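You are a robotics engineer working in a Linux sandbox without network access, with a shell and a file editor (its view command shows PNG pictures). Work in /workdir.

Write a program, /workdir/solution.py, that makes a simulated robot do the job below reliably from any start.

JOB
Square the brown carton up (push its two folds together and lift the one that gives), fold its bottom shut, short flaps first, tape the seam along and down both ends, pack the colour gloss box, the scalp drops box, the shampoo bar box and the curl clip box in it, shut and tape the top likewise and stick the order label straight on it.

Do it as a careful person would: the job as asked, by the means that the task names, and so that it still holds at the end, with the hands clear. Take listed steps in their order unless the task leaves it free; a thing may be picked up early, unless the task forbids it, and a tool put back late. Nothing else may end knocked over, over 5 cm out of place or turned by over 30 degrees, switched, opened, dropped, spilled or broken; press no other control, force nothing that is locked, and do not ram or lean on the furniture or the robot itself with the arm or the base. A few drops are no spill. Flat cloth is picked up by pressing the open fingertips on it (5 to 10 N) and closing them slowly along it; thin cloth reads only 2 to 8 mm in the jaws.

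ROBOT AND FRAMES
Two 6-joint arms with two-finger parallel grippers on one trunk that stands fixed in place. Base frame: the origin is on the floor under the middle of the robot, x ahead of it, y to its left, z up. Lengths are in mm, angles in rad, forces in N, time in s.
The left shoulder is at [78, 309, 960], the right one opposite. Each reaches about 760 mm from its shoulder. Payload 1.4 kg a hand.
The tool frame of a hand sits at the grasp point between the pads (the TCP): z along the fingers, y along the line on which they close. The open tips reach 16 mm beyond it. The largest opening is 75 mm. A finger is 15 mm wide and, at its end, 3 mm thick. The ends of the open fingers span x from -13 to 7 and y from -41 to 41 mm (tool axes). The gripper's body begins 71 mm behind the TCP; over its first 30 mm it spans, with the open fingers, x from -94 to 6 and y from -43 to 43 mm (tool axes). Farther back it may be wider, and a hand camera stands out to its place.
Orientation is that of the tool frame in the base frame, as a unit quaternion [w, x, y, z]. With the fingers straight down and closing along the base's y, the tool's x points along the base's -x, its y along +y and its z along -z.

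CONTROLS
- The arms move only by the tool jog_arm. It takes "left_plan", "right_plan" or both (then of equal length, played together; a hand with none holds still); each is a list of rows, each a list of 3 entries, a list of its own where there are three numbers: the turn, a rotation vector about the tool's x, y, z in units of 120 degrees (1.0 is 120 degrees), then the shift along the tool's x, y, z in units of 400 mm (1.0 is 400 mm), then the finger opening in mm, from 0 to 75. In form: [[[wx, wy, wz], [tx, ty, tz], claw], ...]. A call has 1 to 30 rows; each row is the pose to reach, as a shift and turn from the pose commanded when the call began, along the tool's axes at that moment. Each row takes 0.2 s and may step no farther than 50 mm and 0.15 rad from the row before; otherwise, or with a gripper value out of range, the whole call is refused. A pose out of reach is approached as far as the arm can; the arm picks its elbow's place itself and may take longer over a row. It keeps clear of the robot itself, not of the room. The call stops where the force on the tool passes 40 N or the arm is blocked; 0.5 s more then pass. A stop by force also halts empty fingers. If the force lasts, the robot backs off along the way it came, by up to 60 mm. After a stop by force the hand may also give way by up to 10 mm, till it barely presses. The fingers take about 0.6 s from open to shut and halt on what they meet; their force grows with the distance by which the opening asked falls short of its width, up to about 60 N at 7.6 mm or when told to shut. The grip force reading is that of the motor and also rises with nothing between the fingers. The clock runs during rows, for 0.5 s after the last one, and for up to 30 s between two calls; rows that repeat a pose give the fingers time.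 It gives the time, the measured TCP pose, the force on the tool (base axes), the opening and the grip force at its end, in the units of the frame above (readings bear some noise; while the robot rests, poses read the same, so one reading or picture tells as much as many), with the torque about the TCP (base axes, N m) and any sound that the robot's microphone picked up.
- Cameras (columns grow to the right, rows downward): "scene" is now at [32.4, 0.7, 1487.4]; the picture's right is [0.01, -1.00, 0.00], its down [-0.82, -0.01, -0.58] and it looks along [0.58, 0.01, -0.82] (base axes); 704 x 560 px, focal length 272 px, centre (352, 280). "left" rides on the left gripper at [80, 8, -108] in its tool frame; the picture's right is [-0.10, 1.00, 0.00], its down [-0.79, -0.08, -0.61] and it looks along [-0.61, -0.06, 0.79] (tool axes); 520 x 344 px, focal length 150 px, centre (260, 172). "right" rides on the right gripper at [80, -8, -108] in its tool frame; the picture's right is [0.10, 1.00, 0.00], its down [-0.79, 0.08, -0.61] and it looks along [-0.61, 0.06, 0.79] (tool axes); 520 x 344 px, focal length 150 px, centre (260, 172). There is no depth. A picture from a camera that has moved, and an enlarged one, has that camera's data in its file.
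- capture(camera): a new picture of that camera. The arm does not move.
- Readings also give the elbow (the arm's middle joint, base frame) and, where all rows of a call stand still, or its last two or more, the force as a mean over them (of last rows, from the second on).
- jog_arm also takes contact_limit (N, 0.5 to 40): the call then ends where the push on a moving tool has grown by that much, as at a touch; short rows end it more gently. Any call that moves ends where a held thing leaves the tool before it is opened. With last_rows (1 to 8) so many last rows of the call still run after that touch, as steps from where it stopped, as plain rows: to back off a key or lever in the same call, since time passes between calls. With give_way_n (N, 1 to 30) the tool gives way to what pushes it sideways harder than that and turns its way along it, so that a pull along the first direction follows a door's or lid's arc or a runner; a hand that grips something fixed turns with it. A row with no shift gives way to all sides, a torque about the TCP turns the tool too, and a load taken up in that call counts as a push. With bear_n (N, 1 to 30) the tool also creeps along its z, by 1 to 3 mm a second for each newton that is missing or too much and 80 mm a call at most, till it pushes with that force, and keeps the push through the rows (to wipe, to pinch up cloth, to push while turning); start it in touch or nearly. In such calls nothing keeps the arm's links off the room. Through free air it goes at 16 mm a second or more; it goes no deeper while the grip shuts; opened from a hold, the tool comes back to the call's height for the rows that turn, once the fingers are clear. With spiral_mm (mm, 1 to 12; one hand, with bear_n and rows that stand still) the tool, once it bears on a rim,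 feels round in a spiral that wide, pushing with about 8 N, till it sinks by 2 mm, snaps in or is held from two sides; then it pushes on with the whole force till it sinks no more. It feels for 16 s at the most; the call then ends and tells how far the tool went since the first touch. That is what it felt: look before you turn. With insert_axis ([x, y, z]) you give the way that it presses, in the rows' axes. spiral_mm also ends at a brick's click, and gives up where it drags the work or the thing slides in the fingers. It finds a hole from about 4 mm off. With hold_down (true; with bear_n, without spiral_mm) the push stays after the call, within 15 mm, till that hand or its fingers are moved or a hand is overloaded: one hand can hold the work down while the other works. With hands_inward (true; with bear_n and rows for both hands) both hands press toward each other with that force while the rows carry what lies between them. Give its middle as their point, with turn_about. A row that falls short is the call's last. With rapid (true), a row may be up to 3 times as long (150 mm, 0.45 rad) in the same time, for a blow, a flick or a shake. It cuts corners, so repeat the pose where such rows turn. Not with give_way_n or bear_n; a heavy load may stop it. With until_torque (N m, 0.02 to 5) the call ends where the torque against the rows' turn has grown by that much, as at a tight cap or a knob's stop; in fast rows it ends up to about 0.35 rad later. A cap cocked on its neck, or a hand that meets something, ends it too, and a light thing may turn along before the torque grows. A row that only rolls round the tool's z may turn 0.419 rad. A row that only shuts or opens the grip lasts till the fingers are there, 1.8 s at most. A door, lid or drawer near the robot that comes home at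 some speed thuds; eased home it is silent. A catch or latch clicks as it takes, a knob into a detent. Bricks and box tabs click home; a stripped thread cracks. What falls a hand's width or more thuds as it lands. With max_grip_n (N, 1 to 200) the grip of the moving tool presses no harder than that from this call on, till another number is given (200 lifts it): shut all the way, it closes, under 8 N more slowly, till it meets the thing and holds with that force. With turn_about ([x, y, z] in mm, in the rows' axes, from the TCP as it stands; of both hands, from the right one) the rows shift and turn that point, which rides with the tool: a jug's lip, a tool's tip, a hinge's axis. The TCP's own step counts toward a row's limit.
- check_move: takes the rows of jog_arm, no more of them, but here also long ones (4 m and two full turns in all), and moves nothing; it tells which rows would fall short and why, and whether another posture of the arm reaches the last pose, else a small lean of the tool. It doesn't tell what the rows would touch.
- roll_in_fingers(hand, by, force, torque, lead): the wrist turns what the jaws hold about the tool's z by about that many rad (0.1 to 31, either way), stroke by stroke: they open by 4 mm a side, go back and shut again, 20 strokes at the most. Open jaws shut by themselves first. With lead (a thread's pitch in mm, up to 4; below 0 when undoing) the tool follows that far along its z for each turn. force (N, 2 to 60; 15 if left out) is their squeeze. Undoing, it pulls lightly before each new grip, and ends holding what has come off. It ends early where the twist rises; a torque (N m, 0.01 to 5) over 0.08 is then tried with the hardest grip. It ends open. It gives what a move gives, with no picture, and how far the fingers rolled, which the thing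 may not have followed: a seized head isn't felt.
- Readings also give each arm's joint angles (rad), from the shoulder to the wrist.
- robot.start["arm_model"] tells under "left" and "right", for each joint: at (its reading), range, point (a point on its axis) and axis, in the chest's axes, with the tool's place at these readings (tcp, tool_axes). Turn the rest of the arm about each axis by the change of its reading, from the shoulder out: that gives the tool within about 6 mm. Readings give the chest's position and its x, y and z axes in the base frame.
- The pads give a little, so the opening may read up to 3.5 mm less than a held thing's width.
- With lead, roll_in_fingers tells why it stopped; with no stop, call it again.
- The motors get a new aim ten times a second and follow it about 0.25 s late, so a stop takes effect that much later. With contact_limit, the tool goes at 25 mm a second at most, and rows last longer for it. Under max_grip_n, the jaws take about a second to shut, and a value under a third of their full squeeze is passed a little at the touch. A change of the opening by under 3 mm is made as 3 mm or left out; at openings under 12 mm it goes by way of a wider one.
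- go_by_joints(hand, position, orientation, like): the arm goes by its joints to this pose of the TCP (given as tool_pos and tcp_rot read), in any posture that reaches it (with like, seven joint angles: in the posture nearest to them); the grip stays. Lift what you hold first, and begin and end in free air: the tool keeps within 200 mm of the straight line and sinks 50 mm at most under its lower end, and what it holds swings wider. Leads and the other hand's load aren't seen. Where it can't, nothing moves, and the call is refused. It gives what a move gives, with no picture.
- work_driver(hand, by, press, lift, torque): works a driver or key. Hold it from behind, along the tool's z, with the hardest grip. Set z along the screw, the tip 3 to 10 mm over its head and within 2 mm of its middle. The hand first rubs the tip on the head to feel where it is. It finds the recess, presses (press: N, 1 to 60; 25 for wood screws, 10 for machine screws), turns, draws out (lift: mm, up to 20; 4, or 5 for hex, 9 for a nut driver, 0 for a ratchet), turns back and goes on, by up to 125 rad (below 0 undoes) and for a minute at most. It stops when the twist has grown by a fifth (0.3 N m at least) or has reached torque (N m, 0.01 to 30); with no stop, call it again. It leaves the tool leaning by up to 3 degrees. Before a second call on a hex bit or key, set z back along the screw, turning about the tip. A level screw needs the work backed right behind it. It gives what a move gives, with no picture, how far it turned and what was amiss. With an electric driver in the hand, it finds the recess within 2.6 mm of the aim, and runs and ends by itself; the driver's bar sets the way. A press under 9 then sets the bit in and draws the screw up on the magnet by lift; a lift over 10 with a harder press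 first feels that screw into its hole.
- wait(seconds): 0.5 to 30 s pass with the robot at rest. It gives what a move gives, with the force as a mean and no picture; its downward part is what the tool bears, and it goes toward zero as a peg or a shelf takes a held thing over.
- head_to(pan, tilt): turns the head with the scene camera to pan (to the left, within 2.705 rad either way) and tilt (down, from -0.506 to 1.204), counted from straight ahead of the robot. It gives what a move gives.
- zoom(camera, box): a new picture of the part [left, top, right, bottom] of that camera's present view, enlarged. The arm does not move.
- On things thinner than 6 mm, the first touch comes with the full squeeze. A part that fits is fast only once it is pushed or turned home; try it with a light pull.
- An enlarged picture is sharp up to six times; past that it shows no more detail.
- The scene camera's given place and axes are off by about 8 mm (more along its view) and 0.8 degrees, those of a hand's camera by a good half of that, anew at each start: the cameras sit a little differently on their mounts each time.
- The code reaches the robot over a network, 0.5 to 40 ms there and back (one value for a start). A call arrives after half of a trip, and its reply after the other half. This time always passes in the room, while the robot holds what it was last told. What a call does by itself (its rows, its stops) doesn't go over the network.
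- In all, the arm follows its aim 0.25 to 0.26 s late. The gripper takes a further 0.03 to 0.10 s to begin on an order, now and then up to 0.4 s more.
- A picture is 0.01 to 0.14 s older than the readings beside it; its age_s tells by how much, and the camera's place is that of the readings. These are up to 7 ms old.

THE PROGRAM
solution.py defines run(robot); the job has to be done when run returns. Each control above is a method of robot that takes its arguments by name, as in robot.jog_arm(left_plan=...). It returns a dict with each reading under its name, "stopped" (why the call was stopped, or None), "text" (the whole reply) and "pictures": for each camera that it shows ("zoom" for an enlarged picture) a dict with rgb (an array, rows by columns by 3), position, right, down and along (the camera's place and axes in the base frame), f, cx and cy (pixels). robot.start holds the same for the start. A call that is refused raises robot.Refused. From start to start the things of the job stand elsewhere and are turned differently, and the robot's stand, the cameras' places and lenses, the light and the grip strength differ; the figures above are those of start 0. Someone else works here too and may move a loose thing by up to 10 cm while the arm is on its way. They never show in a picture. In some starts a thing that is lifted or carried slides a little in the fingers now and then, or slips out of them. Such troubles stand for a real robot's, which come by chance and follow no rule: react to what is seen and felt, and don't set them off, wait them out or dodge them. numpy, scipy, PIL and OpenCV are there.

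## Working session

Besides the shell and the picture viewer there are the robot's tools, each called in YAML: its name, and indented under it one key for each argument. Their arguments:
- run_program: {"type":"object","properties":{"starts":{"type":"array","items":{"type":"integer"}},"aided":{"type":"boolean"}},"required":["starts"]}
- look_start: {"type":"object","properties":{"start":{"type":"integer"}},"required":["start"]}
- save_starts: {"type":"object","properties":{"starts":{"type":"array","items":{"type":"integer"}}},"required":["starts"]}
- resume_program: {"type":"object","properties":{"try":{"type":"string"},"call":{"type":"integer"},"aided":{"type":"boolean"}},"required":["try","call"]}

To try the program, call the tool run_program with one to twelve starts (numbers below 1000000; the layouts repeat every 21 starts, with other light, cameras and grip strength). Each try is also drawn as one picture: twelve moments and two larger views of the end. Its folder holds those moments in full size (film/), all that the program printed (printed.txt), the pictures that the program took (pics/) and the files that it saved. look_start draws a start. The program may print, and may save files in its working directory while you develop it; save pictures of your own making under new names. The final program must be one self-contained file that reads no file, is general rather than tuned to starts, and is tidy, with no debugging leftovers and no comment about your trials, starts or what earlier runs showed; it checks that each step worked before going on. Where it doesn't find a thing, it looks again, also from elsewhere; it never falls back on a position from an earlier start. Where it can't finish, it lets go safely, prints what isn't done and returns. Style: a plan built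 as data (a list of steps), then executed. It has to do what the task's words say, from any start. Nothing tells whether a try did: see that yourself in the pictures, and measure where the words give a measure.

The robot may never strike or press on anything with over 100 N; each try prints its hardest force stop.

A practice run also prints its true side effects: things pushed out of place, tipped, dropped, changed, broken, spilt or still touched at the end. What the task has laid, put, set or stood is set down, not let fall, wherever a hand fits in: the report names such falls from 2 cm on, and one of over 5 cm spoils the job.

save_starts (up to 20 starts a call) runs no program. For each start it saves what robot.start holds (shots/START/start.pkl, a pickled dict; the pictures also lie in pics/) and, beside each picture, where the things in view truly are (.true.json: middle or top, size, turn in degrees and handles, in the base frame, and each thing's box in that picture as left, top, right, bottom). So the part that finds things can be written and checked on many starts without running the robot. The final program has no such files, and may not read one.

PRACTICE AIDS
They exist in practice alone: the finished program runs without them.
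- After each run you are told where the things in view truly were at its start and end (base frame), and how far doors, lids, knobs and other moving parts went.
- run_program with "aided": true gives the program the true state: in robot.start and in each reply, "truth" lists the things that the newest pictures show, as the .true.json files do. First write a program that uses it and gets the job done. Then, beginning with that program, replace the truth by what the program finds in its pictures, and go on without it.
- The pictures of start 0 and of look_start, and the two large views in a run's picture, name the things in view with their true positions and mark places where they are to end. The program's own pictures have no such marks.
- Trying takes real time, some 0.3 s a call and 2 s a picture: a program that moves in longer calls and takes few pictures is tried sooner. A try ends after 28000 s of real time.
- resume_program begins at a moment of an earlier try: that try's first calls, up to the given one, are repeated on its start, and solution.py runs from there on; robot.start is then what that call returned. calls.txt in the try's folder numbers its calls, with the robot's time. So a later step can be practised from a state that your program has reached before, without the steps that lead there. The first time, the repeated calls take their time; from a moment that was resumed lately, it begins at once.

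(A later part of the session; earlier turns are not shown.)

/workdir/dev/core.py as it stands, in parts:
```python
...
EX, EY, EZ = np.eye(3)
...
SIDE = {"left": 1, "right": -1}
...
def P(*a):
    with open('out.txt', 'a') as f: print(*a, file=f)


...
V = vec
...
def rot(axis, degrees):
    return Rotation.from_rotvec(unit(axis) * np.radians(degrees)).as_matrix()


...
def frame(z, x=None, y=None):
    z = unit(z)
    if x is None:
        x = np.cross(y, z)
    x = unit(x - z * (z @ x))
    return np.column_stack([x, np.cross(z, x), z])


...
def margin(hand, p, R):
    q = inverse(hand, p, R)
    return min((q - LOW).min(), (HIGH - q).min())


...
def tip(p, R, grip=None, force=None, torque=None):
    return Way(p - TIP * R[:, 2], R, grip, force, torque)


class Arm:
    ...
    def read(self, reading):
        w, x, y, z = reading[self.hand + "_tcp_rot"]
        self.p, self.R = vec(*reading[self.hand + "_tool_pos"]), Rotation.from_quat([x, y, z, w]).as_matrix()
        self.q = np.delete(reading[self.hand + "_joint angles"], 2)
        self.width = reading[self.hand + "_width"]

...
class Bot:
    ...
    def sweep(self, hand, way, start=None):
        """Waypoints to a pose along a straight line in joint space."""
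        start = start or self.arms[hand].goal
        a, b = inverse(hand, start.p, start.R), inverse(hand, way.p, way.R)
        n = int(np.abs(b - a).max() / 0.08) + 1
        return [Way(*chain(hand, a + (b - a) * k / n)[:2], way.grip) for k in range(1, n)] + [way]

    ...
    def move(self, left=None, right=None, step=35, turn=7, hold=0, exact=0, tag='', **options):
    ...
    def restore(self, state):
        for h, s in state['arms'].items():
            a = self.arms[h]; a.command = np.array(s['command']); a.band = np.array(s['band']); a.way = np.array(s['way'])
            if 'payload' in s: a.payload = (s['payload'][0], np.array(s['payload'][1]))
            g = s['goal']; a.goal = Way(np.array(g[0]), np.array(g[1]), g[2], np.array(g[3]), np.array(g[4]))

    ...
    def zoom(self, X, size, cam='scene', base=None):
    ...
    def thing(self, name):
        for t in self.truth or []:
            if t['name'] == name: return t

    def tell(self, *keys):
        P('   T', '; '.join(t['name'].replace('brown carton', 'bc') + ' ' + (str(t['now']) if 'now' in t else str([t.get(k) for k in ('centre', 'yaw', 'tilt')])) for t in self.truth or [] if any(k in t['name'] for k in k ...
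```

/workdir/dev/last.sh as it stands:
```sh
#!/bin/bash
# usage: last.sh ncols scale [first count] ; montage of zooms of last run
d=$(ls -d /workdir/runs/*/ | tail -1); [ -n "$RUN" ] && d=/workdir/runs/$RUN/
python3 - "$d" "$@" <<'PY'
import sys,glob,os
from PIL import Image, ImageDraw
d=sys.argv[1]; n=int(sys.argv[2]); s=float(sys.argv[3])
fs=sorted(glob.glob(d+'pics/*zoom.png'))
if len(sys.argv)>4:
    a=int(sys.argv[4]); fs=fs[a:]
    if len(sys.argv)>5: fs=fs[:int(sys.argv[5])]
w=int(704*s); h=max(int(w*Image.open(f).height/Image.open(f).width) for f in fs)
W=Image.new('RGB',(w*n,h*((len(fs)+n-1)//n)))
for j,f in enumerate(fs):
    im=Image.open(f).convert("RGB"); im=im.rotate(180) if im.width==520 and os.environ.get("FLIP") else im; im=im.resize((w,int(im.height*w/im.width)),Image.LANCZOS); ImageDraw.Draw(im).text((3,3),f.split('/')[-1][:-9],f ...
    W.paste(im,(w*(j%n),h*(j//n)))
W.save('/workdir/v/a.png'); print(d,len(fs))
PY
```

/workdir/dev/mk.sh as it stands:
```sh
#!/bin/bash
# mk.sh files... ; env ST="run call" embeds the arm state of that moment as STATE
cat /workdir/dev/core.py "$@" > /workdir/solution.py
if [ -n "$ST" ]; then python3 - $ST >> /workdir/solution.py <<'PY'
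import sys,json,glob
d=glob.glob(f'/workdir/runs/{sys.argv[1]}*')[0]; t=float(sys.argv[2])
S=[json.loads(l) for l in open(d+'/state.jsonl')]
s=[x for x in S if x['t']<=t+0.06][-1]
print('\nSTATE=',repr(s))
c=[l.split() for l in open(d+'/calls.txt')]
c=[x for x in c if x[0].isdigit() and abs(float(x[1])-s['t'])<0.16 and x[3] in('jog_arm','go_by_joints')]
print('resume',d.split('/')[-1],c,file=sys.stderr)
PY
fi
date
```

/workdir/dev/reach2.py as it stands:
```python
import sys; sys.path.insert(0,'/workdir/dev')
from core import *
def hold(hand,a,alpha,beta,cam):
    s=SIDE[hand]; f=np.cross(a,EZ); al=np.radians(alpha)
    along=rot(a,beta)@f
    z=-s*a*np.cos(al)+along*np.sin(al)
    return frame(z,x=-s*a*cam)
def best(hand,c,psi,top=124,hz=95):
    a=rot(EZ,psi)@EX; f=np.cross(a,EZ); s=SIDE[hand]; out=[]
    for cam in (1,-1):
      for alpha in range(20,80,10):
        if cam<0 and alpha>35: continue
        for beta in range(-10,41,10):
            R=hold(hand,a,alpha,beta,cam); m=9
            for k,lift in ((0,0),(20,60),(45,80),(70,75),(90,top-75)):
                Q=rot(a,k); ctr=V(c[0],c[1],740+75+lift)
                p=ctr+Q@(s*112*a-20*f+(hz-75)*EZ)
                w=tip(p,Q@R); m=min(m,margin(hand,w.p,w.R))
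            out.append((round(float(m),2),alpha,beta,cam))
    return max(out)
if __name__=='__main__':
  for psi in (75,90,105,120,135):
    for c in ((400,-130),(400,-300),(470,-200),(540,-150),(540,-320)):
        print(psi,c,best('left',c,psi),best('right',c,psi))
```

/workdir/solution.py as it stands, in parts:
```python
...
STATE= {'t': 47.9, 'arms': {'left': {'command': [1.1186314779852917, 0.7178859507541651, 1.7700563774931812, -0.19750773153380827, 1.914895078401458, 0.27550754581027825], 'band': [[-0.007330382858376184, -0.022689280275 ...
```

```bash
cd /workdir
cat > dev/e14.py <<'E'
def hold(hand,a,alpha,beta,cam):
    s=SIDE[hand]; f=np.cross(a,EZ); al=np.radians(alpha)
    along=rot(a,beta)@f
    z=-s*a*np.cos(al)+along*np.sin(al)
    return frame(z,x=-s*a*cam)
def run(robot):
    b=Bot(robot); b.restore(STATE)
    B=V(447,-255,740); E=V(316,-135,740)
    def arc(ph,r=120,x=0): 
        a=np.radians(ph); return B+V(x,-r*np.cos(a),r*np.sin(a))
    RR=frame(V(0.3,0.7,-0.7),x=-EX)
    def see():
        b.zoom(B+V(-30,110,110),620); b.tell('right wall','flap'); P(b.thing('brown carton'))
    b.move(right=tip(arc(120,105),RR,force=V(0,0,0)),step=10,hold=1)
    robot.wait(seconds=8)
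    b.move(right=tip(arc(98,85,-20),RR),step=10,hold=1); 
    b.move(left=[tip(E+V(-15,0,15),b.left.goal.R,force=V(0,0,0)),tip(E+V(-40,60,120),b.left.goal.R)],step=15); see()
    a=rot(EZ,94)@EX; f=np.cross(a,EZ); c=V(446,-137,815)
    RL=hold('left',a,20,20,-1); off=-20*f+10*EZ
    b.move(left=b.sweep('left',tip(c+off+a*160+V(0,0,70),RL,75)))
    b.move(left=tip(c+off+a*135,RL),exact=1,tag='L'); see()
    b.move(left=tip(c+off+a*112,RL,force=-4*a),right=tip(c+off-a*112,RR,force=4*a),step=4,hold=2,tag='squeeze'); see()
    L=[];Rr=[]
    for k,lift in ((0,30),(20,60),(45,85),(70,80),(90,70)):
        Q=rot(a,k); m=c+lift*EZ+Q@off
        b.move(left=tip(m+a*112,Q@RL,force=-4*a+.5*EZ),right=tip(m-a*112,RR,force=4*a+.5*EZ),step=10,turn=4,hold=1,tag=str(k)); see()
    m=c+46*EZ+Q@off
    b.move(left=tip(m+a*112,Q@RL,force=-4*a),right=tip(m-a*112,RR,force=4*a),step=4,hold=2,tag='down'); see()
    b.move(left=tip(m+a*135,Q@RL,force=0*a),right=tip(m-a*135,RR,force=0*a),step=4,hold=2,tag='off'); see()
E
python3 - <<'E'
import sys; sys.path.insert(0,'/workdir/dev')
from reach2 import *
a=rot(EZ,94)@EX; f=np.cross(a,EZ); c=V(446,-137,815);off=-20*f+10*EZ;RR=frame(V(0.3,0.7,-0.7),x=-EX)
for al,be,cam in ((20,20,-1),(20,20,1),(25,40,-1),(10,40,-1)):
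  RL=hold('left',a,al,be,cam); r=[]
  for k,lift in ((0,0),(20,60),(45,85),(70,80),(90,70)):
        Q=rot(a,k); m=c+lift*EZ+Q@off; w=tip(m+a*112,Q@RL); v=tip(m-a*112,RR); r.append((round(float(margin('left',w.p,w.R)),2),round(float(margin('right',v.p,v.R)),2)))
  print(al,be,cam,r,RL.round(2).T)
E
ST="016 48.2" dev/mk.sh dev/e14.py
```

```text
20 20 -1 [(-0.12, 0.73), (0.5, 0.73), (0.74, 0.71), (0.57, 0.72), (0.42, 0.73)] [[ 0.9  0.4 -0.3]
 [ 0.3  0.   0.9]
 [ 0.4 -0.9 -0.1]]
20 20 1 [(0.02, 0.73), (0.06, 0.73), (-0.2, 0.71), (-0.44, 0.72), (-0.63, 0.73)] [[-0.9 -0.4  0.3]
 [-0.3 -0.  -0.9]
 [ 0.4 -0.9 -0.1]]
25 40 -1 [(0.3, 0.73), (0.77, 0.73), (0.68, 0.71), (0.48, 0.72), (0.32, 0.73)] [[ 0.7  0.5 -0.6]
 [ 0.6  0.   0.8]
 [ 0.4 -0.9 -0.3]]
10 40 -1 [(0.05, 0.73), (0.52, 0.73), (0.49, 0.71), (0.37, 0.72), (0.29, 0.73)] [[ 0.7  0.2 -0.6]
 [ 0.6  0.   0.8]
 [ 0.2 -1.  -0.1]]
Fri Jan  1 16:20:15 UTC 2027resume 016_start12 [['41', '48.2', 's', 'jog_arm']]
```

```bash
cd /workdir && sed -i "s/hold('left',a,20,20,-1)/hold('left',a,25,40,-1)/" dev/e14.py && python3 - <<'E'
s=open('/workdir/dev/core.py').read()
s=s.replace("t['name'].replace('brown carton', 'bc')","t['name'].replace('brown carton', '').replace(' bottom flap', '_b').replace(' top flap', '_t')").replace("for t in self.truth or [] if any(k in","for t in sorted(self.truth or [], key=lambda t: t['name']) if any(k in")
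open('/workdir/dev/core.py','w').write(s)
E
ST="016 48.2" dev/mk.sh dev/e14.py
```

```text
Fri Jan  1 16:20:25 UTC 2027resume 016_start12 [['41', '48.2', 's', 'jog_arm']]
```

resume_program:
  try: "016_start12"
  call: 41
  aided: true

```text
start 12: the program ran to its end; ended at 87 s after 26 calls; force stops 0; side effects: none; picture: runs/023_start12/film.png
truly, at the start (base frame, mm): brown carton middle [440.0, -145.0, 742.0], turned -90.0 degrees; colour gloss box middle [359.0, 245.0, 758.0], turned 14.0 degrees; brown carton inside top [398.0, -145.0, 818.0], turned -90.0 degrees; scalp drops box middle [491.0, 96.0, 758.0], turned 84.0 degrees; shampoo bar box middle [310.0, 81.0, 755.0], turned -53.0 degrees; curl clip box middle [533.0, 201.0, 752.0], turned -28.0 degrees; order label middle [590.0, 80.0, 815.0], turned -90.0 degrees; brown carton left bottom flap middle [358.0, -110.0, 748.0], turned to 0.0 degrees (shut 90.0, open 0.0); brown carton front bottom flap middle [354.0, -145.0, 742.0], turned to 0.0 degrees (shut 90.0, open 0.0); brown carton left wall middle [440.0, -110.0, 748.0], turned to 2.0 degrees (shut 90.0, open 0.0); brown carton back bottom flap middle [354.0, -295.0, 751.0], turned to 0.0 degrees (shut 90.0, open 0.0); brown carton left top flap middle [522.0, -110.0, 748.0], turned to 0.0 degrees (shut 90.0, open 0.0); brown carton front top flap middle [526.0, -145.0, 742.0], turned to 0.0 degrees (shut 90.0, open 0.0); brown carton back wall middle [440.0, -295.0, 751.0], turned to 178.0 degrees (shut 90.0, open 0.0); brown carton back top flap middle [526.0, -295.0, 751.0], turned to 0.0 degrees (shut 90.0, open 0.0); label feeder middle [616.0, 80.0, 777.0], turned -90.0 degrees
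truly, at the end (base frame, mm): brown carton middle [521.0, -84.0, 742.0], turned -114.0 degrees; colour gloss box middle [359.0, 245.0, 758.0], turned 14.0 degrees; scalp drops box middle [491.0, 96.0, 758.0], turned 84.0 degrees; shampoo bar box middle [310.0, 81.0, 755.0], turned -53.0 degrees; curl clip box middle [533.0, 201.0, 752.0], turned -28.0 degrees; order label middle [590.0, 80.0, 815.0], turned -90.0 degrees; brown carton left bottom flap middle [474.0, 15.0, 808.0], turned to -0.1 degrees (shut 90.0, open 0.0); brown carton right wall middle [460.0, -223.0, 806.0], turned to 57.8 degrees (shut 90.0, open 0.0); brown carton right top flap middle [536.0, -256.0, 806.0], turned to -0.0 degrees (shut 90.0, open 0.0); brown carton back wall middle [489.0, -157.0, 873.0], turned to 122.2 degrees (shut 90.0, open 0.0); brown carton back bottom flap middle [410.0, -122.0, 872.0], turned to 1.5 degrees (shut 90.0, open 0.0); brown carton back top flap middle [568.0, -191.0, 872.0], turned to 0.0 degrees (shut 90.0, open 0.0); brown carton left wall middle [550.0, -18.0, 808.0], turned to 57.8 degrees (shut 90.0, open 0.0); brown carton right bottom flap middle [385.0, -189.0, 806.0], turned to 0.3 degrees (shut 90.0, open 0.0); brown carton front bottom flap middle [442.0, -49.0, 742.0], turned to 0.3 degrees (shut 90.0, open 0.0); brown carton left top flap middle [625.0, -51.0, 808.0], turned to 0.0 degrees (shut 90.0, open 0.0)
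truly, parts that move: brown carton left bottom flap turns from 90 (shut) to 0 (open) degrees: 0 at the start, -0.1 to 0 on the way, -0.1 at the end; brown carton front bottom flap turns from 90 (shut) to 0 (open) degrees: 0 at the start, 0 to 0.3 on the way, 0.3 at the end; brown carton left wall turns from 90 (shut) to 0 (open) degrees: 2 at the start, 2 to 118.3 on the way, 57.8 at the end; brown carton back bottom flap turns from 90 (shut) to 0 (open) degrees: 0 at the start, -0.5 to 2.5 on the way, 1.5 at the end; brown carton left top flap turns from 90 (shut) to 0 (open) degrees: 0 at the start, 0 to 0 on the way, 0 at the end; brown carton front top flap turns from 90 (shut) to 0 (open) degrees: 0 at the start, 0 to 0.7 on the way, -0 at the end; brown carton back wall turns from 90 (shut) to 0 (open) degrees: 178 at the start, 61.7 to 178 on the way, 122.2 at the end; brown carton back top flap turns from 90 (shut) to 0 (open) degrees: 0 at the start, 0 to 0 on the way, 0 at the end
```

```bash
cd /workdir && dev/last.sh 5 0.43 && cat $(ls -d runs/*/ | tail -1)out.txt | cut -c1-200 | sed "s/'name': 'brown carton', //; s/'size': [^]]*\], //"
```

```text
/workdir/runs/023_start12/ 10
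   T  back_b 0.0;  back_t 0.0;  front_b -0.0;  front_t 0.0;  left_b -0.1;  right_b 0.3;  right_t -0.0;  right wall 82.6
{'centre': [443.0, -114.0, 742.0], 'yaw': -89.0, 'tilt': 0, 'foot_top_z': [740.0, 744.0]}
L(1) t=70.4 l p=[411.   10.3 830.9] e=[ 0.5 -0.1  1.6] re=[-0.2 -0.2  0.2] F=[-0.1  1.  -5.5] w=74.9
   T  back_b -0.3;  back_t 0.0;  front_b 0.2;  front_t 0.3;  left_b -0.1;  right_b 0.3;  right_t -0.0;  right wall 67.9
{'centre': [519.0, -94.0, 742.0], 'yaw': -113.0, 'tilt': 0, 'foot_top_z': [740.0, 744.0]}
squeeze t=72.6 l p=[406.8 -24.5 838.8] e=[ -5.3 -11.9   9.5] re=[-1.7 -1.1 -2.9] F=[-4.3  4.4  5.6] w=74.8
squeeze t=72.6 r p=[ 422.  -248.4  839.4] e=[-7.2 12.5  3.6] re=[2.7 1.6 0.8] F=[-6.6  3.5  1.1] w=0.0
   T  back_b -0.4;  back_t 0.0;  front_b 0.2;  front_t 0.7;  left_b -0.1;  right_b 0.3;  right_t -0.0;  right wall 67.7
{'centre': [521.0, -109.0, 745.0], 'yaw': -111.0, 'tilt': 2, 'foot_top_z': [742.0, 749.0]}
0 t=74.0 l p=[411.5 -26.  880.4] e=[ -0.6 -13.4  21.1] re=[-3.  -2.8 -2.7] F=[ 3.8 -2.8 -5.9] w=74.9
0 t=74.0 r p=[ 422.1 -248.9  868.2] e=[-7.1 12.   2.4] re=[2.7 2.  0.9] F=[ 0.9  1.7 -5. ] w=0.0
   T  back_b -0.5;  back_t 0.0;  front_b 0.2;  front_t -0.0;  left_b -0.1;  right_b 0.3;  right_t -0.0;  right wall 70.5
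{'centre': [524.0, -104.0, 742.0], 'yaw': -109.0, 'tilt': 0, 'foot_top_z': [740.0, 744.0]}
20 t=75.8 l p=[416.8 -27.4 917.6] e=[ -1.7 -15.3  20.5] re=[-3.  -3.5 -2.8] F=[-1.  -2.  -4.8] w=74.9
20 t=75.8 r p=[ 427.4 -247.2  905.3] e=[-6.4 13.4  3.2] re=[2.7 2.  0.7] F=[-1.   0.7 -3.9] w=0.0
   T  back_b -0.5;  back_t 0.0;  front_b 0.2;  left_b -0.1;  left_t 0.0;  right_b 0.3;  right_t -0.0;  right wall 72.2
{'centre': [526.0, -102.0, 742.0], 'yaw': -107.0, 'tilt': 0, 'foot_top_z': [740.0, 743.0]}
45 t=78.0 l p=[428.1 -23.8 940.7] e=[ -1.4 -12.5  12.8] re=[-2.4 -2.6 -2.2] F=[-8.4  2.4 -0.5] w=74.9
45 t=78.0 r p=[ 436.  -247.5  933.9] e=[-6.1 12.5  1.9] re=[2.8 2.  0.7] F=[ 1.5 -0.3 -4.5] w=0.0
   T  back_b -0.5;  back_t 0.0;  front_b 0.2;  left_b -0.1;  left_t 0.0;  right_b 0.3;  right_t -0.0;  right wall 67.9
{'centre': [526.0, -102.0, 742.0], 'yaw': -107.0, 'tilt': 0, 'foot_top_z': [740.0, 743.0]}
70 t=80.2 l p=[440.2 -22.  932.7] e=[ -1.8 -11.5   9.1] re=[-2.  -2.3 -1.8] F=[-9.9  1.6 -0.6] w=74.9
70 t=80.2 r p=[ 445.6 -246.2  933. ] e=[-6.1 13.2  5. ] re=[2.8 1.4 0.9] F=[-8.3  2.1  0. ] w=0.0
   T  back_b -0.5;  back_t 0.0;  front_b 0.2;  left_b -0.1;  left_t 0.0;  right_b 0.3;  right_t -0.0;  right wall 67.9
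{'centre': [526.0, -102.0, 742.0], 'yaw': -107.0, 'tilt': 0, 'foot_top_z': [740.0, 743.0]}
90 t=82.2 l p=[448.4 -21.  918.4] e=[ -3.1 -11.2   8.2] re=[-1.6 -1.9 -1.7] F=[-14.7   0.4  -0.5] w=74.9
90 t=82.2 r p=[ 452.3 -246.2  920.8] e=[-6.8 12.7  5. ] re=[2.9 1.5 0.9] F=[-8.5  0.6 -0.2] w=0.0
   T  back_b -0.3;  back_t 0.0;  front_b 0.2;  left_b -0.1;  left_t 0.0;  right_b 0.3;  right_t -0.0;  right wall 67.6
{'centre': [526.0, -101.0, 742.0], 'yaw': -107.0, 'tilt': 0, 'foot_top_z': [740.0, 743.0]}
down t=84.4 l p=[450.  -24.2 910. ] e=[ -1.5 -14.4  23.8] re=[-4.3 -2.6 -2.3] F=[-0.3  0.3  6.6] w=74.7
down t=84.4 r p=[ 453.5 -246.8  897.6] e=[-5.6 12.1  5.8] re=[2.7 1.3 1.1] F=[-0.5 -1.   3.3] w=0.0
   T  back_b 2.5;  back_t 0.0;  front_b 0.2;  left_b -0.1;  left_t 0.0;  right_b 0.3;  right_t -0.0;  right wall 63.6
{'centre': [527.0, -101.0, 742.0], 'yaw': -107.0, 'tilt': 0, 'foot_top_z': [740.0, 743.0]}
off t=86.7 l p=[448.1  10.2 893.5] e=[-1.8 -2.9  7.3] re=[-1.8 -0.2 -0.4] F=[ 7.6 -1.9 -2.8] w=74.9
off t=86.7 r p=[ 460.4 -277.6  894.5] e=[-0.4  4.2  2.7] re=[ 1.7 -0.3  0.5] F=[-6.4  4.7 -0.3] w=0.0
   T  back_b 1.5;  back_t 0.0;  front_b 0.3;  left_b -0.1;  left_t 0.0;  right_b 0.3;  right_t -0.0;  right wall 57.8
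{'centre': [521.0, -84.0, 742.0], 'yaw': -114.0, 'tilt': 0, 'foot_top_z': [740.0, 743.0]}
```

View /workdir/v/a.png

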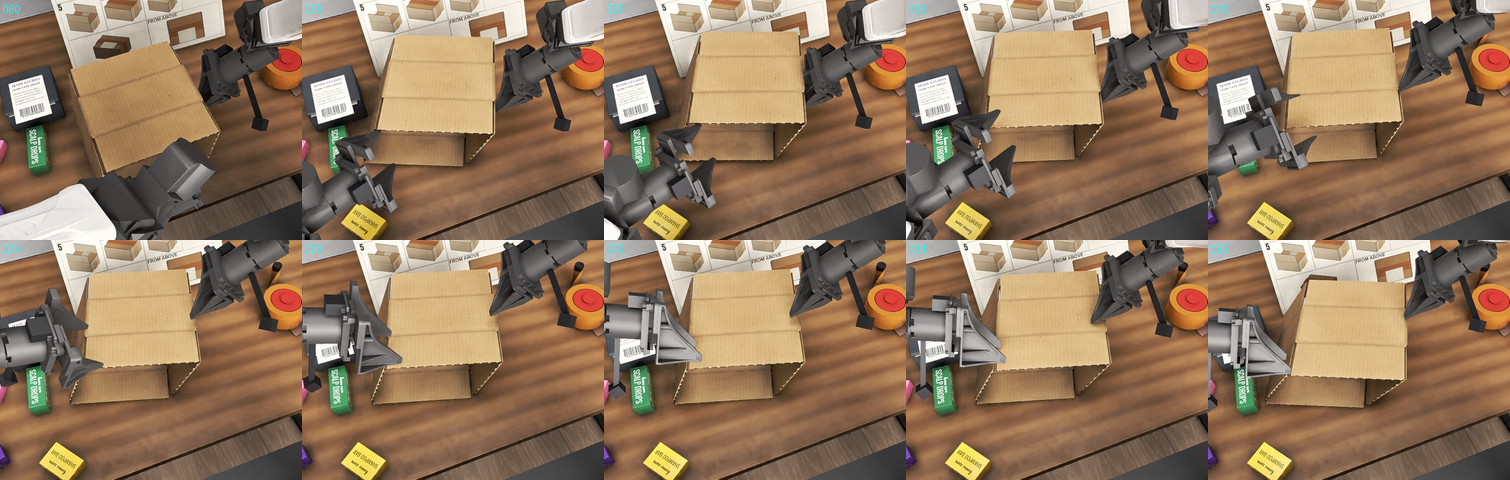

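```bash
cd /workdir
ls runs/015_start12/pics | grep left | head -8 | tr '\n' ' '; python3 - <<'E'
from PIL import Image, ImageDraw, ImageEnhance
import numpy as np,json
fs=['runs/015_start12/pics/000_left.png','runs/015_start12/pics/028_left.png']
W=Image.new('RGB',(1560,2*570))
for j,f in enumerate(fs):
    a=np.array(Image.open(f).convert('RGB'))/255.; im=Image.fromarray((a**0.45*255).astype('u1')).crop((0,154,520,344)).resize((1560,570),Image.BICUBIC)
    d=ImageDraw.Draw(im)
    for x in range(0,520,20): d.line([(x*3,0),(x*3,8)],fill='red'); d.text((x*3+2,8),str(x),fill='red')
    for y in range(160,344,20): d.line([(0,(y-154)*3),(8,(y-154)*3)],fill='red'); d.text((10,(y-154)*3-4),str(y),fill='red')
    W.paste(im,(0,570*j))
W.save('v/a.png'); print(open(fs[0][:-3]+'json').read())
E
```

```text
000_left.json 000_left.png 028_left.json 028_left.png 038_left.json 038_left.png {"position": [245.8, 527.1, 1060.5], "right": [0.0832, 0.9964, 0.0135], "down": [0.7758, -0.0732, 0.6268], "along": [0.6256, -0.0417, -0.7791], "f": 150.1, "cx": 260.0, "cy": 172.0, "age_s": 0.038}
```

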